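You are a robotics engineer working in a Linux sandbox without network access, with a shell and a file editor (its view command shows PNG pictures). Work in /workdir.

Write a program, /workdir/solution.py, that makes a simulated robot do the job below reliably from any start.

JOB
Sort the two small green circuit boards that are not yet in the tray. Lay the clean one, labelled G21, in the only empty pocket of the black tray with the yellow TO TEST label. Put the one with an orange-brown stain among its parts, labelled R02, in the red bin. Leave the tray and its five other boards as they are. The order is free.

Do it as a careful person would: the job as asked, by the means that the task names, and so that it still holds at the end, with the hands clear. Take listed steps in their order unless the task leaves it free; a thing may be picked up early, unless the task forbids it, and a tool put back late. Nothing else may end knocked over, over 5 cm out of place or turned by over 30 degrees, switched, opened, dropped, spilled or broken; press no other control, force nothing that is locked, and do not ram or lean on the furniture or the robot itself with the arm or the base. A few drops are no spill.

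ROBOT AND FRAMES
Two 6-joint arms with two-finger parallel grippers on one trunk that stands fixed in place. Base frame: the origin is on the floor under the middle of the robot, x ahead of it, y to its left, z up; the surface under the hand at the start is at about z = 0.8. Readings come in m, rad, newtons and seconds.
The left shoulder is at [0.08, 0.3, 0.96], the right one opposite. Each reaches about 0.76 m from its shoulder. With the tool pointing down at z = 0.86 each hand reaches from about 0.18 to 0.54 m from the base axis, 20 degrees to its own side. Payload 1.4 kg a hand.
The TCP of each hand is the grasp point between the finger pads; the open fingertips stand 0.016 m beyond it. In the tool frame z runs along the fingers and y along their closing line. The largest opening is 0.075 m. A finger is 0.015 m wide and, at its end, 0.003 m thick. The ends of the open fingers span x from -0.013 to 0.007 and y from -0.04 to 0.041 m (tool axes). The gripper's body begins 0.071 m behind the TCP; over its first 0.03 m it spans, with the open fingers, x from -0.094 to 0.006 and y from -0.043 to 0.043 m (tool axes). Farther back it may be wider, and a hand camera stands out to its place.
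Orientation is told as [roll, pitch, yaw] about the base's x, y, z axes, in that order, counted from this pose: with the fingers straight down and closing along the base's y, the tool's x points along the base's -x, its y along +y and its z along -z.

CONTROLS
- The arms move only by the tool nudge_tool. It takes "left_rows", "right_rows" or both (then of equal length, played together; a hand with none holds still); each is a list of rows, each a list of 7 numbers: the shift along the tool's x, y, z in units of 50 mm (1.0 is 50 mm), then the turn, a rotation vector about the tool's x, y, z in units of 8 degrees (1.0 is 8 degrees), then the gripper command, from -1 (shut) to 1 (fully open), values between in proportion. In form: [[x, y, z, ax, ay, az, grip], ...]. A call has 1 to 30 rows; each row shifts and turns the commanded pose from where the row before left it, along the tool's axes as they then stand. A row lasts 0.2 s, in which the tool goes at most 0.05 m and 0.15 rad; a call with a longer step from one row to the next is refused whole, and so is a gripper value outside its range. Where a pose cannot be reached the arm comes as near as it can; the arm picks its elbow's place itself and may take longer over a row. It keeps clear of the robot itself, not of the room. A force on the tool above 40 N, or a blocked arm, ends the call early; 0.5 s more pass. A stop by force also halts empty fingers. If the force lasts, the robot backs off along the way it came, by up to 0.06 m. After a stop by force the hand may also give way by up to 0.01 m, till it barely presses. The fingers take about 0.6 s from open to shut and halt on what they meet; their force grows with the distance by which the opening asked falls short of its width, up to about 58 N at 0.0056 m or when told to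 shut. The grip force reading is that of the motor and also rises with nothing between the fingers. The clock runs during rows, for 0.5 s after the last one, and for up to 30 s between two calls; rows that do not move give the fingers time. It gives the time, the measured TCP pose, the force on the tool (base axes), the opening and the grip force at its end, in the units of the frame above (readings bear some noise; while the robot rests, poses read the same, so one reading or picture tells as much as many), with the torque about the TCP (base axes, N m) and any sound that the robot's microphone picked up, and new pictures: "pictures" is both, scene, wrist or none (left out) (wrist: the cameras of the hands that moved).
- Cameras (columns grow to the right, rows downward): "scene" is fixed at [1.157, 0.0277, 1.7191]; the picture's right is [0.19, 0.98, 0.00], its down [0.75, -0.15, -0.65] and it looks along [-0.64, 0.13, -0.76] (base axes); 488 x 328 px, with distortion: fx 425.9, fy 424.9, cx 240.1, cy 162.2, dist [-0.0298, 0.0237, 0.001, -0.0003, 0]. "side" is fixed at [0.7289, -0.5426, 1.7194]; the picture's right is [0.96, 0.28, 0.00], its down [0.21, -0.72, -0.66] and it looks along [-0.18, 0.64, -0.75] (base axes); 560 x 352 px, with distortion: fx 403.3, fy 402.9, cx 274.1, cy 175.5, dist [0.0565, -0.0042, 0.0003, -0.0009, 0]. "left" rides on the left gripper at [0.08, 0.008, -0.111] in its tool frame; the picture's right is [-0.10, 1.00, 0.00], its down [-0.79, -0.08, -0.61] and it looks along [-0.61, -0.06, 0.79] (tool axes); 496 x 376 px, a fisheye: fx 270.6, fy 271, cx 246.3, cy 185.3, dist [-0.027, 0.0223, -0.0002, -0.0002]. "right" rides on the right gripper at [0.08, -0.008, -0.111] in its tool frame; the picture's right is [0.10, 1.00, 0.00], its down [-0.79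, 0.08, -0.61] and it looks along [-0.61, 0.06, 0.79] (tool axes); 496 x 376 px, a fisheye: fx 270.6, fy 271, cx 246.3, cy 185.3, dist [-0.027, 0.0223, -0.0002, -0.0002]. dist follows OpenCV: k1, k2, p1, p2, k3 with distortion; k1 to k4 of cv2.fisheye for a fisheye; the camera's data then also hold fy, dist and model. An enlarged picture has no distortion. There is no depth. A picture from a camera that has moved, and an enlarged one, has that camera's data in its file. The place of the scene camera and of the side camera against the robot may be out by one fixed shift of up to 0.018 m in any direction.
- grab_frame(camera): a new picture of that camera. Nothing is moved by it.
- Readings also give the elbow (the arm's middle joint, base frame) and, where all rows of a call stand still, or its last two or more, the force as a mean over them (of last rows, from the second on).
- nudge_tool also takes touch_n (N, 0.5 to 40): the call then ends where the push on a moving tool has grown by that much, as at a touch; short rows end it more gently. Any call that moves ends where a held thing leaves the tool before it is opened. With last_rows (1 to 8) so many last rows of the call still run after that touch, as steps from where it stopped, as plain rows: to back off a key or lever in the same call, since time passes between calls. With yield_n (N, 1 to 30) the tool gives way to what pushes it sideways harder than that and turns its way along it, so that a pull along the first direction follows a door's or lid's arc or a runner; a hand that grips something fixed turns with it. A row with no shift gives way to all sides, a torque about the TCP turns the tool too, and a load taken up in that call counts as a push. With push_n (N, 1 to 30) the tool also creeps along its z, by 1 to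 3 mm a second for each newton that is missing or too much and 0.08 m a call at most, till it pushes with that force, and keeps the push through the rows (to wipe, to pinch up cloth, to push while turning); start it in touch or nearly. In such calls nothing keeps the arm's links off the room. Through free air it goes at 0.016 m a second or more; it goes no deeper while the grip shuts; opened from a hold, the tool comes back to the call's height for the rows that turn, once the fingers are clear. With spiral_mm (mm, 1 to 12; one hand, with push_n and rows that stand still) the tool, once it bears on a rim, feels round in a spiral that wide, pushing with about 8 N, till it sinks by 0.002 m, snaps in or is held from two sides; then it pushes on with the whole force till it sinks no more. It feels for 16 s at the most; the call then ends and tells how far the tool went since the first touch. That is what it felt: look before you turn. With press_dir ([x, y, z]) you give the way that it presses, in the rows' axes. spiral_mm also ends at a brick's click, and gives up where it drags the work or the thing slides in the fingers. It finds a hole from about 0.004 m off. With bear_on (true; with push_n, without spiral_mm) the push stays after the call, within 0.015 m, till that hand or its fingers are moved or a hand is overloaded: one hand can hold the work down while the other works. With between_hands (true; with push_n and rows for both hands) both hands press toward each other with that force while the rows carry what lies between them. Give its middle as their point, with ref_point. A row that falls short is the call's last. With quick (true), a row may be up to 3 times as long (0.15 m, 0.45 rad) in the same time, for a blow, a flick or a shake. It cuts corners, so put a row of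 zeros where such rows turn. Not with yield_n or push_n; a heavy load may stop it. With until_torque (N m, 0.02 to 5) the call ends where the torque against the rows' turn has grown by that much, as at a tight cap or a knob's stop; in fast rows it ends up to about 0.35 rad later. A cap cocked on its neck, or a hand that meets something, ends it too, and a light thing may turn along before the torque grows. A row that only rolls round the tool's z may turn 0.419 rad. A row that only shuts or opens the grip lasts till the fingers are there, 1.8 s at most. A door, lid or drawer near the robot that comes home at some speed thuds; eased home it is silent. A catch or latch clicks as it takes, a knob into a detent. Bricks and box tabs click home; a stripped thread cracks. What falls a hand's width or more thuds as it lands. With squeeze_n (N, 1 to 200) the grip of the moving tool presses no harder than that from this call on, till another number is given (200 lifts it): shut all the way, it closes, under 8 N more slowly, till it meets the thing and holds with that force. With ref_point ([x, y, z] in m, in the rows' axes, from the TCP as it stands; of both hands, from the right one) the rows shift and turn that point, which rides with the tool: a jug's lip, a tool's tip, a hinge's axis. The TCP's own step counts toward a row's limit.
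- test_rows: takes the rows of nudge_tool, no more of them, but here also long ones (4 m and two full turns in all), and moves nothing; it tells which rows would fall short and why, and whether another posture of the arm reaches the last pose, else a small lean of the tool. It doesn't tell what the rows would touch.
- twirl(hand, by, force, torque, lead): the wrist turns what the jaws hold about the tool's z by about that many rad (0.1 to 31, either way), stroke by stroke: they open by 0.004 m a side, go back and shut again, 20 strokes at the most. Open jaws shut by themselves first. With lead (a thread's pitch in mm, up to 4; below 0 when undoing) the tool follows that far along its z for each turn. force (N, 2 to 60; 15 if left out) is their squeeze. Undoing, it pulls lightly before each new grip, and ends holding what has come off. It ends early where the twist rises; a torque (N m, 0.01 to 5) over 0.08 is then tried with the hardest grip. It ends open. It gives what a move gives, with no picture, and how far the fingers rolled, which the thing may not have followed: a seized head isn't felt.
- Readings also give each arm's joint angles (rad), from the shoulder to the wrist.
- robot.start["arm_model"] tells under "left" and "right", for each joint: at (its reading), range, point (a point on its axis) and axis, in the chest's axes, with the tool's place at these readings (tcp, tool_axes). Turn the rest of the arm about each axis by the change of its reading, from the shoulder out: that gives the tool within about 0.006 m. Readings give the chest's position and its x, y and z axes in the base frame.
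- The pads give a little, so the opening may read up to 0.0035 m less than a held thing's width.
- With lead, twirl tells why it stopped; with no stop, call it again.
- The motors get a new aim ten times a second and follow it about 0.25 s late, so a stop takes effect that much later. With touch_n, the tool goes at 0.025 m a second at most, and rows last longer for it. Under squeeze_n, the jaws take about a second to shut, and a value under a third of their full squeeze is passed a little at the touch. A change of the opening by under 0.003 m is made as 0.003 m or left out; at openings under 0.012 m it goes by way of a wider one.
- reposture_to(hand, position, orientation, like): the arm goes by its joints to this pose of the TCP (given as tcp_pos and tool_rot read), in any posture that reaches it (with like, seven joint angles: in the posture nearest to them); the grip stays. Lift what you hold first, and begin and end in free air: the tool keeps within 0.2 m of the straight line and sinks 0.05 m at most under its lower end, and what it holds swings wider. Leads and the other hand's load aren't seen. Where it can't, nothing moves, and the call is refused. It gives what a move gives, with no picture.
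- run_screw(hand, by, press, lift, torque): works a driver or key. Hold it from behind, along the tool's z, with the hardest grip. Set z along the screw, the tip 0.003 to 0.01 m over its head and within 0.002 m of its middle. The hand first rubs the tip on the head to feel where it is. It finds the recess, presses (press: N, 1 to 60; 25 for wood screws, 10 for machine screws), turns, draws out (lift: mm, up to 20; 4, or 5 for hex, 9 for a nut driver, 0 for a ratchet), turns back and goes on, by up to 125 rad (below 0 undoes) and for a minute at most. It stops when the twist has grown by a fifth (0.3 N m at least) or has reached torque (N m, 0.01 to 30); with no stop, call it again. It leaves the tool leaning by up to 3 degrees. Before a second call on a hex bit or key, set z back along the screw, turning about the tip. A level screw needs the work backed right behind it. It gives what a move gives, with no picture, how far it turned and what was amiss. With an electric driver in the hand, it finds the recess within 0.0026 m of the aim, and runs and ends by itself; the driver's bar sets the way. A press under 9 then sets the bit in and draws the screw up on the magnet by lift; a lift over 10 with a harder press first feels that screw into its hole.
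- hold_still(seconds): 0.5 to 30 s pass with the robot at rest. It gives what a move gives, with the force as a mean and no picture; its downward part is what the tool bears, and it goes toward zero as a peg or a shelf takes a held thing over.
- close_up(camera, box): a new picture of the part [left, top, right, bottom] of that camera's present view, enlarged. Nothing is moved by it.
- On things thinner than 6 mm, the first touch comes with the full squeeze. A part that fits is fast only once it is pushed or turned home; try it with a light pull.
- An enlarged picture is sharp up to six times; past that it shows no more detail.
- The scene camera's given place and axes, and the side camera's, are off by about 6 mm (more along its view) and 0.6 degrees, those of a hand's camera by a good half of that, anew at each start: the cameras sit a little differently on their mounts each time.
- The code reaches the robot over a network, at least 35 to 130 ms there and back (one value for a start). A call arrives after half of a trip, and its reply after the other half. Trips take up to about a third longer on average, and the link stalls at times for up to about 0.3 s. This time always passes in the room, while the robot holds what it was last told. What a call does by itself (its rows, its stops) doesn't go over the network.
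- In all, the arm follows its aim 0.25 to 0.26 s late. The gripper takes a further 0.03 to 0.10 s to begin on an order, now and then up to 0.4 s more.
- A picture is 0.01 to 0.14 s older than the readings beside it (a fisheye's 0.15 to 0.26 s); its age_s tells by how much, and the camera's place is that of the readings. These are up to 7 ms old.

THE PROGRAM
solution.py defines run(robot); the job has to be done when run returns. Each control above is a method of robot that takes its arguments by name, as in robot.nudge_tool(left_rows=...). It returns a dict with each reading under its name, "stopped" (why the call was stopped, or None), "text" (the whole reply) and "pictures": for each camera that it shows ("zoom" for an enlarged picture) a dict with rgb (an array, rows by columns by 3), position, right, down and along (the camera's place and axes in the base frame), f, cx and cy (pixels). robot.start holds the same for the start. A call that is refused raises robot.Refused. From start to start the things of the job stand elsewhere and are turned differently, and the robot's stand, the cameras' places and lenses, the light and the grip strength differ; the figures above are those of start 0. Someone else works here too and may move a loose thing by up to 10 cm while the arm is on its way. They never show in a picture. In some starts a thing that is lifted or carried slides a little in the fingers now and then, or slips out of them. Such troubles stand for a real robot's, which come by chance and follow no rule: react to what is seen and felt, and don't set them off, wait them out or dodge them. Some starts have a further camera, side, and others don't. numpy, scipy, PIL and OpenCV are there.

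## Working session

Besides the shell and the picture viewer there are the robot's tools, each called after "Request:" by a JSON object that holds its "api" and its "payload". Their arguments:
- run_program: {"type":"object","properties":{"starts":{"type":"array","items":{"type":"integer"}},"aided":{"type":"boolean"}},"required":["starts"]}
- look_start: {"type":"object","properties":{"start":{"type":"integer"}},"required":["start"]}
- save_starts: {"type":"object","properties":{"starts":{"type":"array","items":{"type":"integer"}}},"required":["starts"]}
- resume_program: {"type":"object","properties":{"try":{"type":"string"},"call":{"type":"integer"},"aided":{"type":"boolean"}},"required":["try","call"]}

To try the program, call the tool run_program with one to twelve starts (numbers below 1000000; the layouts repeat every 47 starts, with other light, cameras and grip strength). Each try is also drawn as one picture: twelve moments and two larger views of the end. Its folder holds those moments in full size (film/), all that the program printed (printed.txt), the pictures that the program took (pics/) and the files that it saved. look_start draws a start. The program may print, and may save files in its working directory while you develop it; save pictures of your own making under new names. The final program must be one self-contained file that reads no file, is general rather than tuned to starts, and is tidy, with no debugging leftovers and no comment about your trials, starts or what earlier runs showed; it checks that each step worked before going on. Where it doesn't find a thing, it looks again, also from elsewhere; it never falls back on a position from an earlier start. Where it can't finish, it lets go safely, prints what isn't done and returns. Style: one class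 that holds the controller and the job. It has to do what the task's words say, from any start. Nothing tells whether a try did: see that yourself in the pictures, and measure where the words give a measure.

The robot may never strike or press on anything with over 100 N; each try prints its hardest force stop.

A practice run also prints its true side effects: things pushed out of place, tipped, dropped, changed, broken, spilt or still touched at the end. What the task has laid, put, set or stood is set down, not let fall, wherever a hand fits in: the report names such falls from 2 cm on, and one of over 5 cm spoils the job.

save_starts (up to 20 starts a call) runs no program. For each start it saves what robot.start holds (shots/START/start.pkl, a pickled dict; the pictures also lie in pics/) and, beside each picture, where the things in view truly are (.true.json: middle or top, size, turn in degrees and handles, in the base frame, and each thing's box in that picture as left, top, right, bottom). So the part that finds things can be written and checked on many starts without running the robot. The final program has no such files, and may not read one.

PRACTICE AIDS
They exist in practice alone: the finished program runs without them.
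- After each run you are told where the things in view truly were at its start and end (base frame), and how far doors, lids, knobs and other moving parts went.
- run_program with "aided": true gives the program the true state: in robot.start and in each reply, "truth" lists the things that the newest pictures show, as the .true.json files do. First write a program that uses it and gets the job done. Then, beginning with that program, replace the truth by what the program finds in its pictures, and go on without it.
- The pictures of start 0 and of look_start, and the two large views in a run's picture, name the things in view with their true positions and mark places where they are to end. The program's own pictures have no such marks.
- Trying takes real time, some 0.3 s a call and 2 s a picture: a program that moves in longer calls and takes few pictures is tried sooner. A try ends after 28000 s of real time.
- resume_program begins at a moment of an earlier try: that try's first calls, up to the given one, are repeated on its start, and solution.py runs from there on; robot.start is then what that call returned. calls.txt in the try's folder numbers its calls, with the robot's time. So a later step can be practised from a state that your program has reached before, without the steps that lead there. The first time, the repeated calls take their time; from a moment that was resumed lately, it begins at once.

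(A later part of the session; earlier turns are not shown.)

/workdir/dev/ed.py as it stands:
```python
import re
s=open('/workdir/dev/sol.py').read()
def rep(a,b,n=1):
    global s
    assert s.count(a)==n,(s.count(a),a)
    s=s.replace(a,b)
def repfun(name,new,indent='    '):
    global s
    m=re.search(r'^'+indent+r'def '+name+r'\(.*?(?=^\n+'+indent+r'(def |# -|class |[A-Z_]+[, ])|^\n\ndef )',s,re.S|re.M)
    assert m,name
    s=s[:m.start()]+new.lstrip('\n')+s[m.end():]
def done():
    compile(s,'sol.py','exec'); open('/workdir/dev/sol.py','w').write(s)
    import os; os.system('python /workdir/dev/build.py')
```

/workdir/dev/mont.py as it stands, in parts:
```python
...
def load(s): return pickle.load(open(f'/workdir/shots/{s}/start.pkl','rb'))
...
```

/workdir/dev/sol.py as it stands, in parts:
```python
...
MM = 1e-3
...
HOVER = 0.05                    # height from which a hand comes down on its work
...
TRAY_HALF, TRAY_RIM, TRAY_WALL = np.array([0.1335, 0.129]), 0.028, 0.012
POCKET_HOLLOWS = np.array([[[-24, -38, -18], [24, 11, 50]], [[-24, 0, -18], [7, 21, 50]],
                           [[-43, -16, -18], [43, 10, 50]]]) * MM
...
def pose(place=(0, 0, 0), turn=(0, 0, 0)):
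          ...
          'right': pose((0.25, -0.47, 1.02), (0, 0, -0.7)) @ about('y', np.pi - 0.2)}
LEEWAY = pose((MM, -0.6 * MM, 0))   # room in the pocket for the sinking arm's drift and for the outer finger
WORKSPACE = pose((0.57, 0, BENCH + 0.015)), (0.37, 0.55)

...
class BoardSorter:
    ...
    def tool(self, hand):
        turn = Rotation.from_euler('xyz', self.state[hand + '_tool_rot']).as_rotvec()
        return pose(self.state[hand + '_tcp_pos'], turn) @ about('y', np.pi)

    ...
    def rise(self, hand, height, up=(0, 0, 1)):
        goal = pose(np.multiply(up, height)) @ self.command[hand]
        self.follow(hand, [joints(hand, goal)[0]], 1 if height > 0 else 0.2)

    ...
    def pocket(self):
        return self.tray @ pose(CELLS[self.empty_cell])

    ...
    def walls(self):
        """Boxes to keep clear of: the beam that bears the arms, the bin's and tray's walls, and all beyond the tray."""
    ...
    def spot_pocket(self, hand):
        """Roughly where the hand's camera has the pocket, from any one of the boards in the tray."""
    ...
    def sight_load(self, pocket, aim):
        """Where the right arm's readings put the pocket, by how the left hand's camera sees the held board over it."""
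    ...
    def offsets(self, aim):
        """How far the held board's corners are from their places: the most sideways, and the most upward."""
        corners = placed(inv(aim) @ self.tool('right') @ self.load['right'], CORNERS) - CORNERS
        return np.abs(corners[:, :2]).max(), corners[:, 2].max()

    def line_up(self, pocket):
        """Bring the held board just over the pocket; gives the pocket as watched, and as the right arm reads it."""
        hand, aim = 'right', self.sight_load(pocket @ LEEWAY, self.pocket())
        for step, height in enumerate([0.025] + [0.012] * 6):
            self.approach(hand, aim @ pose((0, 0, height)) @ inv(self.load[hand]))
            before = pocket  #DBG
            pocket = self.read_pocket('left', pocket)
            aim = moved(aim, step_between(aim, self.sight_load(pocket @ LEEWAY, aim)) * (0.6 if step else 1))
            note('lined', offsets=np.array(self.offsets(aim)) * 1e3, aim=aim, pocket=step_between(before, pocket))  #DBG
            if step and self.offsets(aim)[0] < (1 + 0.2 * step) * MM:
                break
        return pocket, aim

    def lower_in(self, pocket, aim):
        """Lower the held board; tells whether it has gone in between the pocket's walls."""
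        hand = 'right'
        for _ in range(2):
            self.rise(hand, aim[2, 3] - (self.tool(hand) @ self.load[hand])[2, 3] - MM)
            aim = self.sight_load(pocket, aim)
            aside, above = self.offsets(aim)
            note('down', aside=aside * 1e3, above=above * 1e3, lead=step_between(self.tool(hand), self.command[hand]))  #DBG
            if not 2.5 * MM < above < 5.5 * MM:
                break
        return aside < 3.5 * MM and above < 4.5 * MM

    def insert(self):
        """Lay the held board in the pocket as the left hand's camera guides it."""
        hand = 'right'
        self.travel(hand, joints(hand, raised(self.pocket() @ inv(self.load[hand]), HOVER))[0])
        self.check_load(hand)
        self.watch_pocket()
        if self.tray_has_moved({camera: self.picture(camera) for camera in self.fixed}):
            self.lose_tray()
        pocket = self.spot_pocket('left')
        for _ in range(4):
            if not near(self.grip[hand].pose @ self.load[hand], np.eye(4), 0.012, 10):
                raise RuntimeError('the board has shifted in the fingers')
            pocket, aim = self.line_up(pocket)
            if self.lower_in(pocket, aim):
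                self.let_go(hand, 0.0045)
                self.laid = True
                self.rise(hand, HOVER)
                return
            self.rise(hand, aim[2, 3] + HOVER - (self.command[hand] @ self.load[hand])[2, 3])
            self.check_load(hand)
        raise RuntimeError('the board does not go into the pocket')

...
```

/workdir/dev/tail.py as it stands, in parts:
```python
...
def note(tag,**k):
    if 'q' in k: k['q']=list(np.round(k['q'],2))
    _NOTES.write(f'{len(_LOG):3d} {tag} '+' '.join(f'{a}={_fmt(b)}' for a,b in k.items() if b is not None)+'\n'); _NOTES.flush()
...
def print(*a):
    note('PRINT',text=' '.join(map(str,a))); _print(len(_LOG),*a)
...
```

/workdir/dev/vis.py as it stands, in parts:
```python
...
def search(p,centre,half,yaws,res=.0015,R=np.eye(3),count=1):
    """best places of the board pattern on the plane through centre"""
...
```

View /workdir/runs/019_start31/film.png

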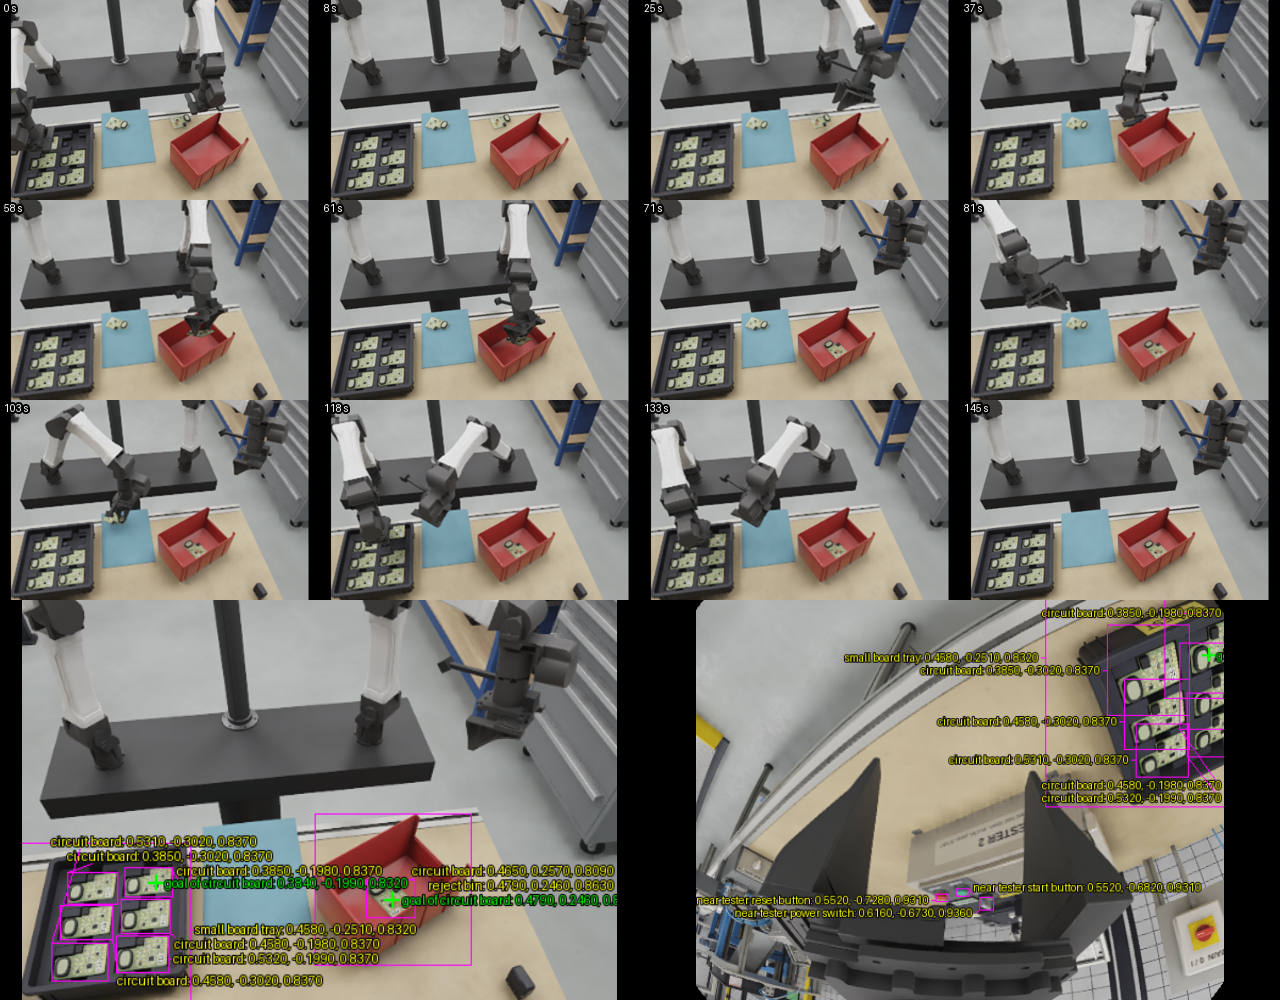

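```bash
cd /workdir/dev; python - <<'EOF'
import glob,re,numpy as np
for r in sorted(glob.glob('../runs/01[4-9]_*')):
    S=[];out=[]
    for l in open(r+'/notes.txt'):
        if ' sight ' in l: S.append([float(x) for x in re.search(r'offset=\((.*?)\|',l).group(1).split()])
        if ' down ' in l:
            a=float(re.search(r'above=([-\d.e+]+)',l).group(1))
            out.append('(%.1f %.1f)->(%.1f %.1f)%s'%(S[-2][0]+1*(S[-2][2]>8),S[-2][1]-.6*(S[-2][2]>8),S[-1][0],S[-1][1],' MISS' if a>4.5 else ''))
    if out: print(r[8:].replace('_start',':'),' '.join(out))
EOF
```

```text
014:13 (1.0 0.7)->(-0.4 1.1) MISS (-0.4 1.1)->(-0.2 1.2)
015:10 (0.4 -0.7)->(-0.1 -0.3)
015:11 (1.2 -0.7)->(-0.3 -0.5)
015:4 (0.8 0.3)->(0.0 0.6)
015:5 (0.5 -1.2)->(-0.2 -0.6)
015:6 (1.5 0.0)->(0.7 -0.1)
015:7 (0.2 -1.3)->(-0.4 -0.6)
015:8 (1.3 -0.3)->(0.7 -0.3)
016:14 (2.3 -0.4)->(1.8 -0.3)
016:17 (0.7 -1.1)->(0.3 -0.8)
016:19 (0.6 0.1)->(0.7 0.2)
017:16 (-0.1 -0.7)->(0.4 0.4)
017:22 (0.4 -2.0)->(-0.4 -2.0)
018:21 (1.5 -0.6)->(-0.0 -0.5)
018:22 (1.0 -1.9)->(1.1 -1.6) (1.1 -1.6)->(1.1 -1.5)
018:24 (0.2 -1.2)->(-0.1 -1.0)
019:22 (0.1 -1.2)->(-0.5 -1.1)
019:25 (2.1 -1.0)->(1.4 -0.2)
019:26 (0.0 -0.4)->(-1.0 -0.2) (-1.0 -0.2)->(-1.2 -0.2)
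019:27 (0.9 -0.7)->(-1.7 -1.0) (-1.7 -1.0)->(-2.1 -1.4)
019:28 (1.7 0.4)->(0.9 0.3)
019:30 (0.8 -0.1)->(1.1 -0.2)
019:31 (0.3 -0.8)->(-0.4 -1.1)
019:32 (-0.1 -1.8)->(-2.5 -2.8) MISS (0.7 -1.6)->(-2.2 -3.6) MISS (1.3 -0.6)->(0.5 -0.7)
019:33 (-0.2 1.1)->(-0.2 1.1)
```

```bash
cd /workdir/dev; cat > e13.py <<'EOF'
from ed import *
rep("""LEEWAY = pose((MM, -0.6 * MM, 0))   # room in the pocket for the sinking arm's drift and for the outer finger
""","")
rep("""POCKET_HOLLOWS =""","""LEEWAY = np.array([1, -0.6]) * MM   # aim off the pocket's middle, for the sinking arm's drift and the outer finger
POCKET_HOLLOWS =""")
rep("def line_up(self, pocket):","def line_up(self, pocket, leeway):")
rep("hand, aim = 'right', self.sight_load(pocket @ LEEWAY, self.pocket())","hand, shift = 'right', pose((*leeway, 0))\n        aim = self.sight_load(pocket @ shift, self.pocket())")
rep("self.sight_load(pocket @ LEEWAY, aim)","self.sight_load(pocket @ shift, aim)")
rep("Lower the held board; tells whether it has gone in between the pocket's walls.","Lower the held board as far as it will go; gives the pocket as the right arm then reads it.")
rep("""        return aside < 3.5 * MM and above < 4.5 * MM
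""","""        return aim
""")
rep("""            aside, above = self.offsets(aim)
            note('down', aside=aside * 1e3, above=above * 1e3,""","""            note('down', aside=self.offsets(aim)[0] * 1e3, above=self.offsets(aim)[1] * 1e3,""")
rep("if not 2.5 * MM < above < 5.5 * MM:","if not 2.5 * MM < self.offsets(aim)[1] < 5.5 * MM:")
rep("        pocket = self.spot_pocket('left')\n","        pocket, leeway = self.spot_pocket('left'), LEEWAY\n")
rep("""            pocket, aim = self.line_up(pocket)
            if self.lower_in(pocket, aim):
""","""            pocket, aim = self.line_up(pocket, leeway)
            aim = self.lower_in(pocket, aim)
            aside, above = self.offsets(aim)
            if aside < 3.5 * MM and above < 4.5 * MM:
""")
rep("""                return
            self.rise(hand, aim[2, 3] + HOVER""","""                return
            miss = (inv(aim) @ self.tool(hand) @ self.load[hand])[:2, 3]
            leeway = np.clip(leeway - 0.6 * miss, -2.5 * MM, 2.5 * MM)
            self.rise(hand, aim[2, 3] + HOVER""")
done()
EOF
python e13.py; python build.py
```

```text
1531 lines
unused: []
1531 lines
unused: []
```

Request:
{"api": "run_program", "payload": {"starts": [32,2,3], "aided": true}}

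```text
start 32: the program ran to its end; ended at 333 s after 216 calls; force stops 0; side effects: none; picture: runs/020_start32/film.png
truly, at the start (base frame, m): circuit board middle [0.576, 0.088, 0.808], turned 3.0 degrees; feed tray free pocket top [0.523, -0.148, 0.832], turned 180.0 degrees; circuit board middle [0.394, 0.328, 0.805], turned -170.0 degrees; reject bin middle [0.667, 0.273, 0.862], turned -63.0 degrees; circuit board middle [0.524, -0.252, 0.837], turned 180.0 degrees; circuit board middle [0.597, -0.251, 0.837], turned -180.0 degrees; small board tray middle [0.597, -0.2, 0.832], turned 180.0 degrees; circuit board middle [0.597, -0.148, 0.837], turned 180.0 degrees; circuit board middle [0.67, -0.251, 0.837], turned -180.0 degrees; rework mat middle [0.507, 0.05, 0.801], turned 180.0 degrees; circuit board middle [0.671, -0.149, 0.837], turned 180.0 degrees; nest brush middle [0.67, 0.48, 0.824], turned -168.0 degrees; near tester start button middle [0.552, -0.632, 0.931], slid to -0.0 (shut 0.0, open 0.004); near tester power switch middle [0.616, -0.623, 0.936], turned to 90.0 degrees (shut 0.0, open 90.0)
truly, at the end (base frame, m): circuit board middle [0.525, -0.147, 0.837], turned 179.0 degrees; feed tray free pocket top [0.523, -0.149, 0.832], turned -180.0 degrees; circuit board middle [0.641, 0.257, 0.809], turned -158.0 degrees; reject bin middle [0.669, 0.274, 0.863], turned -62.0 degrees; near tester start button middle [0.552, -0.632, 0.931], slid to -0.0 (shut 0.0, open 0.004); circuit board middle [0.524, -0.252, 0.837], turned 180.0 degrees; near tester power switch middle [0.616, -0.623, 0.936], turned to 90.0 degrees (shut 0.0, open 90.0); circuit board middle [0.597, -0.252, 0.837], turned -180.0 degrees
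truly, parts that move: near tester start button slides from 0 (shut) to 4 (open) mm: -0 at the start, -0 to -0 on the way, -0 at the end; near tester power switch turns from 0 (shut) to 90 (open) degrees: 90 at the start, 90 to 90 on the way, 90 at the end; main switch turns from 0 (shut) to 90 (open) degrees: 90 at the start, 90 to 90 on the way, 90 at the end; near tester probe nest slides from 0 (shut) to 4 (open) mm: -0 at the start, -0 to -0 on the way, -0 at the end; near tester reset button slides from 0 (shut) to 4 (open) mm: -0 at the start, -0 to -0 on the way, -0 at the end; spray bottle trigger turns from 0 (shut) to 20 (open) degrees: -0 at the start, -0 to -0 on the way, -0 at the end; tray clamp air switch turns from 0 (shut) to 90 (open) degrees: 0 at the start, 0 to 0 on the way, 0 at the end
28 Trouble: the board is not where it was.
97 Trouble: the fingers do not get round the board.
120 Trouble: the board slipped out of the fingers.
calls 217 pictures 107 real 399 s cpu 71

start 2: the program ran to its end; ended at 199 s after 148 calls; force stops 0; side effects: none; picture: runs/020_start2/film.png
truly, at the start (base frame, m): circuit board middle [0.58, -0.081, 0.808], turned -118.0 degrees; feed tray free pocket top [0.546, -0.248, 0.832], turned 180.0 degrees; circuit board middle [0.441, 0.13, 0.805], turned -117.0 degrees; reject bin middle [0.747, 0.222, 0.862], turned -69.0 degrees; circuit board middle [0.547, -0.352, 0.837], turned 180.0 degrees; small board tray middle [0.62, -0.3, 0.832], turned 180.0 degrees; circuit board middle [0.62, -0.351, 0.837], turned -180.0 degrees; circuit board middle [0.62, -0.248, 0.837], turned 180.0 degrees; rework mat middle [0.53, -0.05, 0.801], turned -180.0 degrees; circuit board middle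 [0.693, -0.351, 0.837], turned -180.0 degrees; circuit board middle [0.694, -0.249, 0.837], turned 180.0 degrees; nest brush middle [0.77, 0.43, 0.824], turned -168.0 degrees
truly, at the end (base frame, m): circuit board middle [0.545, -0.246, 0.837], turned 180.0 degrees; feed tray free pocket top [0.546, -0.248, 0.832], turned 180.0 degrees; circuit board middle [0.724, 0.19, 0.809], turned -165.0 degrees; reject bin middle [0.747, 0.222, 0.863], turned -69.0 degrees; circuit board middle [0.547, -0.352, 0.837], turned 180.0 degrees; circuit board middle [0.619, -0.351, 0.837], turned -180.0 degrees
truly, parts that move: near tester start button slides from 0 (shut) to 4 (open) mm: -0 at the start, -0 to -0 on the way, -0 at the end; near tester power switch turns from 0 (shut) to 90 (open) degrees: 90 at the start, 90 to 90 on the way, 90 at the end; near tester reset button slides from 0 (shut) to 4 (open) mm: -0 at the start, -0 to -0 on the way, -0 at the end; main switch turns from 0 (shut) to 90 (open) degrees: 90 at the start, 90 to 90 on the way, 90 at the end; tray clamp air switch turns from 0 (shut) to 90 (open) degrees: 0 at the start, 0 to 0 on the way, 0 at the end
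calls 149 pictures 81 real 253 s cpu 44

start 3: the program ran to its end; ended at 176 s after 137 calls; force stops 0; side effects: none; picture: runs/020_start3/film.png
truly, at the start (base frame, m): circuit board middle [0.3, -0.015, 0.808], turned -109.0 degrees; feed tray free pocket top [0.378, -0.198, 0.832], turned 180.0 degrees; circuit board middle [0.338, 0.255, 0.805], turned -92.0 degrees; reject bin middle [0.629, 0.154, 0.862], turned 43.0 degrees; circuit board middle [0.379, -0.302, 0.837], turned 180.0 degrees; circuit board middle [0.452, -0.301, 0.837], turned -180.0 degrees; small board tray middle [0.452, -0.25, 0.832], turned 180.0 degrees; circuit board middle [0.452, -0.198, 0.837], turned 180.0 degrees; circuit board middle [0.525, -0.301, 0.837], turned -180.0 degrees; circuit board middle [0.526, -0.199, 0.837], turned 180.0 degrees; nest brush middle [0.67, 0.43, 0.824], turned -168.0 degrees; rework mat middle [0.362, 0.0, 0.801], turned 180.0 degrees; near tester start button middle [0.552, -0.682, 0.931], slid to -0.0 (shut 0.0, open 0.004); near tester power switch middle [0.616, -0.673, 0.936], turned to 90.0 degrees (shut 0.0, open 90.0)
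truly, at the end (base frame, m): circuit board middle [0.378, -0.196, 0.837], turned -180.0 degrees; feed tray free pocket top [0.378, -0.199, 0.832], turned -180.0 degrees; circuit board middle [0.619, 0.172, 0.809], turned -39.0 degrees; reject bin middle [0.629, 0.154, 0.863], turned 43.0 degrees; circuit board middle [0.379, -0.302, 0.837], turned 180.0 degrees; circuit board middle [0.452, -0.302, 0.837], turned -180.0 degrees; small board tray middle [0.452, -0.251, 0.832], turned -180.0 degrees; near tester start button middle [0.552, -0.682, 0.931], slid to -0.0 (shut 0.0, open 0.004); circuit board middle [0.526, -0.302, 0.837], turned -179.0 degrees; circuit board middle [0.452, -0.198, 0.837], turned 180.0 degrees; near tester reset button middle [0.552, -0.728, 0.931], slid to -0.0 (shut 0.0, open 0.004); near tester power switch middle [0.616, -0.673, 0.936], turned to 90.0 degrees (shut 0.0, open 90.0); circuit board middle [0.526, -0.199, 0.837], turned 180.0 degrees
truly, parts that move: near tester start button slides from 0 (shut) to 4 (open) mm: -0 at the start, -0 to -0 on the way, -0 at the end; near tester power switch turns from 0 (shut) to 90 (open) degrees: 90 at the start, 90 to 90 on the way, 90 at the end; near tester reset button slides from 0 (shut) to 4 (open) mm: -0 at the start, -0 to -0 on the way, -0 at the end
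71 Trouble: the board slipped out of the fingers.
calls 138 pictures 76 real 227 s cpu 35
```

```bash
cd /workdir/dev && cat build.py && python build.py final && cd /workdir && wc -l solution.py && grep -nE "note\(|#DBG|truth|pickle|open\(|imwrite" solution.py; python -m pyflakes solution.py 2>&1 | head
```

```text
import sys,re
src=open('/workdir/dev/sol.py').read()
if len(sys.argv)>1 and sys.argv[1]=='final':
    src=''.join(l for l in src.splitlines(True) if not l.rstrip().endswith('#DBG'))
else:
    src+='\n\n'+open('/workdir/dev/tail.py').read()
open('/workdir/solution.py','w').write(src); compile(src,'solution.py','exec'); print(len(src.splitlines()),'lines')
import os,ast,builtins
os.chdir('/tmp'); G={}; exec(compile(src,'solution.py','exec'),G)
tree=ast.parse(src); bound=set(G)|set(dir(builtins))
for f in [n for n in tree.body if isinstance(n,ast.FunctionDef)]+[m for n in tree.body if isinstance(n,ast.ClassDef) for m in n.body if isinstance(m,ast.FunctionDef)]:
    loc={n.id for n in ast.walk(f) if isinstance(n,ast.Name) and isinstance(n.ctx,ast.Store)}|{n.arg for n in ast.walk(f) if isinstance(n,ast.arg)}|{n.name for n in ast.walk(f) if isinstance(n,(ast.FunctionDef,ast.ExceptHandler))}
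    for n in ast.walk(f):
        if isinstance(n,ast.Name) and n.id not in loc|bound: print('UNDEFINED',n.id,'in',f.name)
attrs={n.attr for n in ast.walk(tree) if isinstance(n,ast.Attribute) and isinstance(n.ctx,ast.Store)}|set(dir(G['BoardSorter']))
for n in ast.walk(tree):
    if isinstance(n,ast.Attribute) and isinstance(n.value,ast.Name) and n.value.id=='self' and n.attr not in attrs: print('NO ATTR',n.attr)
used={n.id for n in ast.walk(tree) if isinstance(n,ast.Name) and isinstance(n.ctx,ast.Load)}|{n.attr for n in ast.walk(tree) if isinstance(n,ast.Attribute) and isinstance(n.ctx,ast.Load)}
print('unused:',[k for k in list(G)+[k for k in attrs] if k not in used and not k.startswith('_') and k!='run'])
1458 lines
unused: []
1458 solution.py
python3.13: No module named pyflakes
```

```bash
cd /workdir && sed -n 1,520p solution.py
```

```text
"""Sort two loose circuit boards: the stained one into the red bin, the clean one into the tray.

The fixed cameras find things roughly; a hand's camera then guides each grasp, and the left hand's
camera watches the right hand lay the clean board into its pocket.

Lengths are in metres. Poses are 4x4 arrays, and most helpers also take stacks of them. A board's frame
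lies in the middle of its top face, with x toward the connector and y toward the speaker.
"""
from collections import namedtuple

import cv2
import numpy as np
from numpy.linalg import inv, norm
from scipy.spatial.transform import Rotation

MM = 1e-3
HANDS = ('left', 'right')
BENCH = 0.8
HOVER = 0.05                    # height from which a hand comes down on its work
SKYLINE = BENCH + 0.14          # nothing within reach stands taller
SQUEEZE = 35
WIDEST = 0.075
LET_GO = 0.012                  # how much the jaws open to let go
BIN_SWING = 0.3                 # swing of the shoulder that takes a hand out of the bin
REGRIP = 3                      # what a further grip costs in a plan
GOES, PATIENCE = 16, 6          # the most goes at a board, and the most in a row that fail to lift it
STAIN = 0.06
JOINT_PLAY = 0.028              # more than a joint's command can reverse before the joint follows
NEIGHBOURHOOD = np.indices((3, 3, 3)).reshape(3, -1).T - 1
SCAN = np.array([(x, y) for y in (0.3, 0.1, -0.1, -0.3) for x in (0.42, 0.62)])

# The board: outline, black chips (x, y, half sizes, height) and speaker ring (x, y, half sizes).
PLATE, FOOT = 1.6 * MM, 4.5 * MM
OUTLINE = np.array([[-28, -42], [28, -42], [28, 10], [11, 10], [11, 42], [-28, 42]]) * MM
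CHIPS = np.array([[-12, -16, 4, 4, .85], [8, -27, 3, 2.23, .8], [-19, 2, 2.5, 1.95, .85],
                  [20.4, 3.8, 7.2, 5.7, 5.1]]) * MM
RING = np.array([-8.42, 27.03, 17.38, 12.4]) * MM
RING_INSIDE = np.array([-8.43, 27.04, 13.28, 8.29]) * MM
RING_TOP = 4.8 * MM
BOARD_AREA = 0.0042
CORNERS = np.c_[OUTLINE, np.zeros(6)]

# The tray has its boards' axes; its frame lies in the middle of the plane of their top faces.
SEAT = BENCH + 0.0365
PITCH = np.array([0.0739, 0.1035])
CELLS = np.array([[i * PITCH[0], j * PITCH[1], 0] for i in (-1, 0, 1) for j in (-.5, .5)])
TRAY_HALF, TRAY_RIM, TRAY_WALL = np.array([0.1335, 0.129]), 0.028, 0.012
LEEWAY = np.array([1, -0.6]) * MM   # aim off the pocket's middle, for the sinking arm's drift and the outer finger
POCKET_HOLLOWS = np.array([[[-24, -38, -18], [24, 11, 50]], [[-24, 0, -18], [7, 21, 50]],
                           [[-43, -16, -18], [43, 10, 50]]]) * MM

# The bin's frame lies in the middle of its base; the low end is at -y.
BIN_HALF, BIN_TOP, BIN_LIP, BIN_FLOOR = np.array([0.075, 0.1175]), 0.125, 0.068, 0.004

# The arm: joint ranges, and balls (x, y, z, radius) that enclose a finger and the rest of the hand.
JOINT_LOW = np.array([-2.583, -1.536, 0.035, -1.536, 0.035, -2.059])
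JOINT_HIGH = np.array([3.019, 2.059, 3.054, 1.536, 3.107, 2.059])
FINGER = np.array([[0, 1.5, 10, 6], [0, 2, 0, 7], [-11, 2, 0, 7], [-2, 3, -14, 9], [-22, 2, -14, 9],
                   [-4, 6, -31, 12], [-24, 4, -31, 12], [-43, 3, -32, 10], [-6, 12, -53, 14],
                   [-32, 10, -53, 14], [-58, 6, -52, 14], [-81, 4, -58, 14]]) * MM
PALM = np.array([[x, y, -77, 14] for x in (-82, -57, -31, -6) for y in (-34, -11, 11, 34)]
                + [[-44, 0, z, 31] for z in (-108, -135, -165)]
                + [[-82, 0, -96, 18], [82, -7, -118, 19], [82, 7, -118, 19],
                   [52, 0, -125, 11], [30, 0, -131, 11], [5, 0, -137, 11]]) * MM
WRIST = np.array([[-35, 0, 74, 36], [-66, 0, 74, 36], [0, 0, 40, 40], [0, 0, 0, 46]]) * MM
FOREARM = np.array([[-60, 0, 185, 40], [-55, 0, 125, 40], [-45, 0, 65, 45], [0, 0, 0, 55]]) * MM
LOAD = np.array([[x, y, 0, 5] for x in (-24, 0, 24) for y in (-38, -13, 13, 38)]) * MM

Grip = namedtuple('Grip', 'pose width opening cost lean')


# ---------------------------------------------------------------- geometry

def pose(place=(0, 0, 0), turn=(0, 0, 0)):
    place, turn = np.broadcast_arrays(np.asarray(place, float), np.asarray(turn, float))
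    out = np.zeros(place.shape[:-1] + (4, 4))
    out[..., :3, :3] = Rotation.from_rotvec(turn.reshape(-1, 3).copy()).as_matrix().reshape(turn.shape + (3,))
    out[..., :3, 3] = place
    out[..., 3, 3] = 1
    return out


def about(axis, angle):
    return pose(turn=np.multiply.outer(angle, np.eye(3)['xyz'.index(axis)]))


def raised(frame, height):
    return pose((0, 0, height)) @ frame


def moved(frame, step):
    """The frame shifted by step[:3] and turned about its own origin by step[3:], both in the outer axes."""
    out = pose(turn=step[..., 3:]) @ frame
    out[..., :3, 3] = frame[..., :3, 3] + step[..., :3]
    return out


def step_between(start, end):
    turn = Rotation.from_matrix(end[..., :3, :3] @ np.swapaxes(start[..., :3, :3], -1, -2)).as_rotvec()
    return np.concatenate([end[..., :3, 3] - start[..., :3, 3], turn], -1)


def near(first, second, distance, degrees):
    step = step_between(first, second)
    return norm(step[:3]) < distance and norm(step[3:]) < np.radians(degrees)


def placed(frame, points):
    return np.asarray(points) @ np.swapaxes(frame[..., :3, :3], -1, -2) + frame[..., None, :3, 3]


def heading(frame):
    return np.arctan2(frame[..., 1, 0] - frame[..., 0, 1], frame[..., 0, 0] + frame[..., 1, 1])


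def tilt(frame):
    return np.arccos(np.clip(frame[..., 2, 2], -1, 1))


def level(frame, z):
    return pose((*frame[:2, 3], z), (0, 0, heading(frame)))


def rigid_fit(model, seen):
    """The pose that lays the model's points best on the seen ones."""
    turn = Rotation.align_vectors(seen - seen.mean(0), model - model.mean(0))[0]
    return pose(seen.mean(0) - turn.apply(model.mean(0)), turn.as_rotvec())


def box(frame, low, high):
    return frame @ pose(np.add(low, high) / 2), np.subtract(high, low) / 2


def box_distance(points, obstacle):
    frame, half = obstacle
    out = np.abs((points - frame[:3, 3]) @ frame[:3, :3]) - half
    return norm(np.maximum(out, 0), axis=-1) + np.minimum(out.max(-1), 0)


def lack(value, wanted, scale):
    """A cost that grows as the value falls short of what is wanted."""
    return (np.maximum(wanted - value, 0) / scale) ** 2


# ---------------------------------------------------------------- arms

def other(hand):
    return 'left' if hand == 'right' else 'right'


def links(hand, q):
    """The frames of forearm, wrist and tool at the joint angles q."""
    side = -1 if hand == 'left' else 1
    upper = pose((.06, -.3 * side, .96)) @ about('z', side * q[..., 0]) @ pose((.02, 0, 0)) @ about('y', q[..., 1])
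    forearm = upper @ pose((0, 0, .264)) @ about('y', q[..., 2])
    wrist = forearm @ pose((-.06, 0, .245)) @ about('y', q[..., 3])
    tool = (wrist @ pose((0, 0, .074)) @ about('x', side * (q[..., 4] - np.pi / 2))
            @ about('z', side * q[..., 5]) @ pose((.044, 0, .1663)))
    return forearm, wrist, tool


def joints(hand, tool):
    """Joint angles for a tool pose, the reach left to spare, and the least room left in a joint's range."""
    side = -1 if hand == 'left' else 1
    centre = placed(tool, [[-.044, 0, -.1663]])[..., 0, :] - (.06, -.3 * side, .96)
    bearing = np.arctan2(centre[..., 1], centre[..., 0])
    axes = about('z', -bearing) @ tool
    pitch = np.arctan2(axes[..., 0, 2], axes[..., 2, 2]) % (2 * np.pi)
    out = norm(centre[..., :2], axis=-1) - .02 - .074 * np.sin(pitch)
    up = centre[..., 2] - .074 * np.cos(pitch)
    upper, lower, span = .264, np.hypot(.06, .245), np.hypot(out, up)
    bend = np.arccos(np.clip((span ** 2 - upper ** 2 - lower ** 2) / (2 * upper * lower), -1, 0.98))
    shoulder = np.arctan2(out, up) - np.arctan2(lower * np.sin(bend), upper + lower * np.cos(bend))
    elbow = bend + np.arctan2(.06, .245)
    q = np.stack([side * bearing, shoulder, elbow, pitch - shoulder - elbow,
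                  np.pi / 2 - side * np.arcsin(np.clip(axes[..., 1, 2], -1, 1)),
                  side * np.arctan2(axes[..., 1, 0], axes[..., 1, 1])], -1)
    room = np.minimum(q - JOINT_LOW, JOINT_HIGH - q).min(-1)
    return np.clip(q, JOINT_LOW, JOINT_HIGH), upper + lower - span - 0.003, room


def lifted(q, angle):
    """The posture with the whole arm swung up about the shoulder."""
    return q - np.multiply.outer(angle, np.eye(6)[1])


def body(hand, q, gap, load=None):
    """Centres and radii of the balls that enclose the arm; the held board's and the fingers' come last."""
    forearm, wrist, tool = links(hand, q)
    finger = FINGER + (0, gap / 2, 0, 0)
    parts = [(forearm, FOREARM), (wrist, WRIST), (tool, PALM), (tool, finger), (tool, finger * (1, -1, 1, 1))]
    if load is not None:
        parts.append((tool @ load, LOAD))
    return (np.concatenate([placed(frame, balls[:, :3]) for frame, balls in parts], -2),
            np.concatenate([balls[:, 3] for _, balls in parts]))


def finger_shapes(gap):
    """Convex pieces that make up the lower part of both fingers, in the tool frame."""
    cuts = [(16, -5, 3), (3, -16, 5.5), (-11, -26, 7.6), (-45, -70, 22)]
    rings = [np.array([[6, 0, z], [6, thick, z], [front, 0, z], [front, 3, z]]) * MM for z, front, thick in cuts]
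    return [(np.r_[low, high] + (0, gap / 2, 0)) * (1, side, 1) for low, high in zip(rings, rings[1:])
            for side in (-1, 1)]


def grips(point, turns, width, opening, cost):
    """Tool poses in the board's frame that put the lowest edge of the fingertips at the point."""
    return [Grip(pose(np.multiply(point, MM), (0, 0, turn)) @ about('x', np.pi) @ about('y', -lean)
                 @ pose((-np.clip(lean / 0.3, -1, 1) * 5.5 * MM, 0, -16 * MM)),
                 width, opening, cost + (lean / 0.6) ** 2 + lack(0.7, lean, 0.1), lean)
            for turn in turns for lean in np.radians(np.arange(-20, 51, 5))]


SPEAKER_GRIPS = grips((-8.4, 27, 0), (0, np.pi), 0.0245, 0.038, 0.5)
GRIPS = (SPEAKER_GRIPS + grips((0, -3, -4.5), (np.pi / 2, -np.pi / 2), 0.0555, 0.073, 0)
         + grips((0, -32, -4.5), (np.pi / 2, -np.pi / 2), 0.0555, 0.073, 2)
         + grips((-8.5, 28, -4.5), (np.pi / 2, -np.pi / 2), 0.0385, 0.056, 2)
         + grips((20, -16, -4.5), (0, np.pi), 0.0515, 0.069, 2)
         + grips((-8.4, 27, 0), np.radians([45, 135, 225, 315]), 0.0245, 0.05, 12))
PARKED = {'left': pose((0.25, 0.47, 1.02), (0, 0, 0.7)) @ about('y', np.pi - 0.2),
          'right': pose((0.25, -0.47, 1.02), (0, 0, -0.7)) @ about('y', np.pi - 0.2)}
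WORKSPACE = pose((0.57, 0, BENCH + 0.015)), (0.37, 0.55)


# ---------------------------------------------------------------- pictures

def camera_pose(raw):
    frame = pose(raw['position'])
    frame[:3, :3] = Rotation.from_matrix(np.transpose([raw['right'], raw['down'], raw['along']])).as_matrix()
    return frame


def project(picture, points):
    x, y, z = np.moveaxis((points - picture['pose'][:3, 3]) @ picture['pose'][:3, :3], -1, 0)
    k = picture.get('dist')
    if picture.get('model') == 'fisheye':
        radius = np.hypot(x, y) + 1e-12
        angle = np.arctan2(radius, z)
        scale = angle * np.polyval([*k[::-1], 1], angle ** 2) / radius
        u, v = x * scale, y * scale
    else:
        u, v = x / np.maximum(z, 1e-3), y / np.maximum(z, 1e-3)
        if picture.get('model') == 'radial':
            r2 = np.minimum(u * u + v * v, 1.5)
            scale = np.polyval([k[4], k[1], k[0], 1], r2)
            u, v = (u * scale + 2 * k[2] * u * v + k[3] * (r2 + 2 * u * u),
                    v * scale + k[2] * (r2 + 2 * v * v) + 2 * k[3] * u * v)
    return np.stack([picture['cx'] + picture['f'] * u, picture['cy'] + picture.get('fy', picture['f']) * v], -1)


def within(picture, pixels, border=0):
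    size = np.array(picture['rgb'].shape[1::-1])
    return ((pixels >= border) & (pixels <= size - 1 - border)).all(-1)


def sample(image, pixels, method=cv2.INTER_LINEAR):
    return cv2.remap(image, pixels.astype(np.float32), None, method, borderMode=cv2.BORDER_REPLICATE)


def painted(shape, polygons):
    """A mask of the convex hulls of the given sets of pixels."""
    mask = np.zeros(shape[:2], np.uint8)
    for polygon in polygons:
        hull = cv2.convexHull(np.round(np.clip(polygon, -2e4, 2e4) * 16).astype(np.int32))
        cv2.fillConvexPoly(mask, hull, 1, shift=4)
    return mask


def behind_fingers(picture, tool, gap, margin=3):
    """The picture with what the fingers at that tool pose cover marked as hidden."""
    mask = painted(picture['hidden'].shape, [project(picture, placed(tool, shape)) for shape in finger_shapes(gap)])
    return dict(picture, hidden=picture['hidden'] | cv2.dilate(mask, np.ones((2 * margin + 1,) * 2)))


def behind_balls(picture, centres, radii):
    """The picture with what the balls cover marked as hidden."""
    hidden = picture['hidden'].copy()
    sizes = radii * picture['f'] / norm(centres - picture['pose'][:3, 3], axis=1)
    for pixel, size in zip(project(picture, centres), sizes):
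        cv2.circle(hidden, pixel.astype(int).tolist(), int(size) + 2, 1, -1)
    return dict(picture, hidden=hidden)


def plan_view(picture, image, plane, half, cell):
    """The image as it lies on the plane, and which part of that the picture shows."""
    nx, ny = (int(h / cell) for h in half)
    points = placed(plane, np.stack(np.meshgrid(np.arange(-nx, nx + 1), np.arange(-ny, ny + 1), 0), -1)[:, :, 0] * cell)
    pixels = project(picture, points)
    blur = 0.4 * cell * picture['f'] / norm(picture['pose'][:3, 3] - plane[:3, 3])
    if blur > 0.5:
        image = cv2.GaussianBlur(image, (0, 0), blur)
    return sample(image, pixels), within(picture, pixels) & (sample(picture['hidden'], pixels) == 0)


def onto_height(picture, frame, z):
    """The level pose at height z that the camera sees in the same direction as the frame."""
    eye = picture['pose'][:3, 3]
    return pose(eye + (frame[:3, 3] - eye) * (z - eye[2]) / (frame[2, 3] - eye[2]), (0, 0, heading(frame)))


def find_edges(picture, points, outward, along, reach):
    """Near each point the strongest dark-to-light edge: its pixel, its normal and whether it counts."""
    pixels = project(picture, points)
    normal = (project(picture, points + 1e-4 * along) - pixels)[:, ::-1] * (1, -1)
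    normal /= norm(normal, axis=1, keepdims=True)
    normal *= np.sign(((project(picture, points + 1e-4 * outward) - pixels) * normal).sum(1, keepdims=True))
    steps = np.arange(-reach - 2, reach + 2.01, 0.125)
    profile = sample(picture['smooth'], pixels[:, None] + steps[:, None] * normal[:, None], cv2.INTER_CUBIC)
    rise = profile[:, 16:] - profile[:, :-16]
    best, strength = rise.argmax(1), rise.max(1)
    edges = pixels + steps[best + 8][:, None] * normal
    valid = (strength > max(0.5, 0.3 * np.percentile(strength, 80))) & (best > 0) & (best < rise.shape[1] - 1)
    return edges, normal, valid


def refine(misfit, valid, scale, spread, start):
    """Robust least squares for the parameters of misfit, each expected within its spread of zero."""
    x, prior = np.array(start, float), np.diag(1 / np.square(spread))
    for _ in range(5):
        error = misfit(x)
        slope = np.stack([(misfit(x + 1e-5 * unit) - error) / 1e-5 for unit in np.eye(len(x))], 1)
        weight = valid / (2 * scale * (1 + (error / scale) ** 2)) ** 2
        x -= np.linalg.solve(slope.T @ (weight[:, None] * slope) + prior, slope.T @ (weight * error) + prior @ x)
    return x


def chip_edge(chip):
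    along, one = np.linspace(-.6, .6, 5), np.ones(5)
    unit = np.r_[np.c_[one, along], np.c_[-one, along], np.c_[along, one], np.c_[along, -one]]
    return chip[:2] + unit * chip[2:4], np.trunc(unit)


def ring_edge(ring):
    angle = (np.arange(36) + .5) * np.pi / 18
    unit = np.c_[np.cos(angle), np.sin(angle)]
    unit /= norm(unit, 2.9, axis=1, keepdims=True)
    outward = np.sign(unit) * np.abs(unit) ** 1.9 / ring[2:]
    return ring[:2] + unit * ring[2:], outward / norm(outward, axis=1, keepdims=True)


def board_edges():
    """Points on the edges of the black parts, the way to the light side, and the edges' foot and top."""
    inside, outward = ring_edge(RING_INSIDE)
    parts = [(*chip_edge(chip), 0, chip[4]) for chip in CHIPS]
    parts += [(*ring_edge(RING), 0, RING_TOP), (inside, -outward, RING_TOP - 0.3 * MM, RING_TOP)]
    return (np.concatenate([part[0] for part in parts]), np.concatenate([part[1] for part in parts]),
            np.concatenate([[part[2:]] * len(part[0]) for part in parts]))


EDGE_POINTS, EDGE_NORMALS, EDGE_HEIGHTS = board_edges()


def board_pattern(board, eye, cell):
    """How the board's black parts appear from the eye on the plane z = 0, and the mask of the board."""
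    half = int(0.054 / cell)

    def drawn(*prisms):
        polygons = []
        for outline, *heights in prisms:
            rays = placed(board, np.concatenate([np.insert(outline, 2, z, 1) for z in heights])) - eye
            polygons.append((((eye - rays * eye[2] / rays[:, 2:])[:, :2]) / cell + half + .5) * 4 - .5)
        return painted((4 * (2 * half + 1),) * 2, polygons)

    def shrunk(mask):
        return cv2.resize(mask.astype(np.float32), None, fx=.25, fy=.25, interpolation=cv2.INTER_AREA)

    square = np.array([[1, 1], [1, -1], [-1, -1], [-1, 1]])
    plate, foot = (drawn(*((.96 * OUTLINE[part], 0, -depth) for part in ([0, 1, 2, 3], [0, 3, 4, 5])))
                   for depth in (PLATE, FOOT))
    black = drawn(*((chip[:2] + square * chip[2:4], 0, chip[4]) for chip in CHIPS), (ring_edge(RING)[0], 0, RING_TOP))
    black |= foot > plate
    mask = plate | black
    black[drawn((ring_edge(RING_INSIDE)[0], RING_TOP)) > 0] = 0
    return cv2.GaussianBlur(1 - shrunk(black), (0, 0), .8), (shrunk(mask) > .6).astype(np.float32)


def turned(board, degrees):
    """The board's pose turned in its own plane, in steps, by up to so many degrees either way."""
    return board @ about('z', np.radians(np.linspace(-degrees, degrees, 2 * int(np.ceil(degrees / 9)) + 1)))


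def facing(picture, point):
    """The plane through the point that lies square to the camera's line of sight."""
    line = picture['pose'][:3, 3] - point
    return pose(point, Rotation.align_vectors([line], [(0, 0, 1)])[0].as_rotvec())


def wobbled(board, degrees):
    """The board's pose turned by so many degrees about each of its axes, in every combination."""
    return board @ pose(turn=np.radians(degrees) * NEIGHBOURHOOD)


def search_boards(picture, plane, half, attitudes=None, cell=2.5 * MM, count=1):
    """The best matches (score, pose) of a board with its middle on the plane; it lies flat, or as the attitudes say."""
    rim = int(0.054 / cell)
    view, shown = plan_view(picture, picture['grey'], plane, np.add(half, (rim + .01) * cell), cell)
    shown = shown.astype(np.float32)
    view = cv2.GaussianBlur(view, (0, 0), .7)
    view = (view - view.mean()) * shown
    eye = (inv(plane) @ picture['pose'])[:3, 3]
    boards = turned(np.eye(4), 180) if attitudes is None else inv(plane) @ attitudes
    boards[:, :3, 3] = 0
    scores = []
    for board in boards:
        pattern, mask = board_pattern(board, eye, cell)
        n, v, vv, p, pp, vp = (cv2.matchTemplate(image, kernel * mask, cv2.TM_CCORR) for image, kernel in (
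            (shown, 1), (view, 1), (view ** 2, 1), (shown, pattern), (shown, pattern ** 2), (view, pattern)))
        n = np.maximum(n, 1)
        whole = mask.sum() * pattern[mask > 0].var()
        scores.append((vp - v * p / n) / np.sqrt((np.maximum(vv - v * v / n, 0) + mask.sum() / 4)
                                                 * np.maximum(pp - p * p / n, 0.85 * whole)) * (n > mask.sum() / 2))
    scores = np.array(scores)
    best, matches = scores.max(0), []
    for _ in range(count):
        row, column = np.unravel_index(best.argmax(), best.shape)
        place = (np.array([column, row]) - (np.array(best.shape[::-1]) - 1) / 2) * cell
        matches.append((best[row, column], plane @ pose((*place, 0)) @ boards[scores[:, row, column].argmax()]))
        cv2.circle(best, (int(column), int(row)), int(0.035 / cell), 0, -1)
    return matches


def fit_board(picture, guess):
    """The pose that lays the board's edges on the picture's, and the share of them that agree."""
    outward = np.c_[EDGE_NORMALS, np.zeros(len(EDGE_NORMALS))]
    step, board = np.zeros(6), guess
    for reach in np.array([3, 2, 1.2, .8]) * MM:
        eye = (inv(board) @ picture['pose'])[:3, 3]
        foot_shows = ((eye[:2] - EDGE_POINTS) * EDGE_NORMALS).sum(1) > 0
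        model = np.c_[EDGE_POINTS, np.where(foot_shows, *EDGE_HEIGHTS.T)]
        scale = picture['f'] / norm(eye)
        edges, normal, valid = find_edges(picture, placed(board, model), outward @ board[:3, :3].T,
                                          np.cross((0, 0, 1), outward) @ board[:3, :3].T, reach * scale)
        pixels = project(picture, placed(board, model))
        shown = within(picture, pixels, 3) & (sample(picture['hidden'], pixels[None])[0] == 0)
        valid &= shown

        def misfit(x):
            return ((project(picture, placed(moved(guess, x), model)) - edges) * normal).sum(1)

        step = refine(misfit, valid, max(reach * scale / 5, .35), (.03, .03, .03, .15, .15, .3), step)
        board = moved(guess, step)
    agree = valid & (np.abs(misfit(step)) < max(.7, .3 * MM * scale))
    return board, agree.sum() / max(shown.sum(), 0.6 * len(shown))


def find_board(picture, guess, distance, turn, least=0.5):
    """The pose of the board within so far and so many degrees of the guess, or None."""
    plane = facing(picture, guess[:3, 3])
    depths = np.array([-.07, 0, .07]) * norm(picture['pose'][:3, 3] - guess[:3, 3])
    matches = [search_boards(picture, plane @ pose((0, 0, depth)), (distance, distance), turned(guess, turn), MM)[0]
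               for depth in np.clip(depths, -0.012, 0.012)]
    fits = []
    for _, board in sorted(matches, key=lambda match: -match[0]):
        fits.append(fit_board(picture, board))
        fits.append(fit_board(picture, fits[-1][0]))
        if fits[-1][1] > 0.8:
            break
    board, share = max(fits, key=lambda fit: fit[1])
    return board if share > least else None


def best_lean(picture, guess):
    """Like fit_board, but it tries other leans too, for as long as that makes more of the edges agree."""
    best, starts = (guess, 0), [guess]
    while True:
        line = picture['pose'][:3, 3] - best[0][:3, 3]
        starts.append(moved(best[0], np.r_[0, 0, 0, np.pi * line / norm(line)]) @ about('z', np.pi))
        trial = max((fit_board(picture, fit_board(picture, start)[0]) for start in starts), key=lambda fit: fit[1])
        if trial[1] < best[1] + 0.02:
            return best
        if not 0.3 < trial[1] < 0.85:
            return trial
        best, starts = trial, list(wobbled(trial[0], 20)[1::3])


def flat_boards(picture, plane, half, least=0.58):
    """Rough poses of what may be boards lying on the plane."""
    return [board for score, board in search_boards(picture, plane, half, count=9) if score > least]


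def tumbled_boards(picture, centre, half):
    """The poses of the boards round the centre, however they lean."""
    plane = facing(picture, centre)
    leans = [about('z', 2 * np.pi * way / ways) @ about('x', np.radians(degrees))
             for degrees, ways in ((0, 1), (28, 7), (46, 11), (62, 15)) for way in range(ways)]
    attitudes = plane @ np.concatenate([turned(lean, 180)[::2] for lean in leans])
    for _, board in search_boards(picture, plane, half, attitudes, count=12):
        board = facing(picture, board[:3, 3]) @ inv(plane) @ pose(centre - board[:3, 3]) @ board
        for degrees in (14, 14, 7, 7):
            screen = facing(picture, board[:3, 3])
            board = search_boards(picture, screen, (.01, .01), wobbled(board, degrees), 1.5 * MM)[0][1]
        board, share = best_lean(picture, board)
        if share > 0.5:
            yield board


def stain_strength(picture, board):
    """How much redder than the rest of the board its reddest patch is."""
    rgb = picture['rgb'].astype(np.float32) + 10
    view, shown = plan_view(picture, np.log(rgb[..., 0] / rgb[..., 1]), board @ pose((0, -.016, 0)), (.022, .021), MM)
    if not shown.any():
        return 0
    return cv2.GaussianBlur((view - np.median(view[shown])) * shown, (0, 0), 4).max()


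def lies_in_tray(picture, board):
    """Whether the board has the black tray all round it."""
    view, shown = plan_view(picture, picture['grey'], board, (.04, .052), 2 * MM)
    border = np.ones_like(shown)
    border[3:-3, 3:-3] = False
    return np.percentile(view[border], 70) < 0.84 * np.median(view[8:-8, 8:-8])


def likeness(before, after, plane, half):
    """How much alike a patch of the plane looks in two pictures, from -1 to 1."""
    (old, _), (new, shown) = (plan_view(picture, picture['grey'], plane, half, 4 * MM) for picture in (before, after))
    return np.corrcoef(old[shown], new[shown])[0, 1] if shown.mean() > 0.2 else 1


def tray_layout(boards):
```

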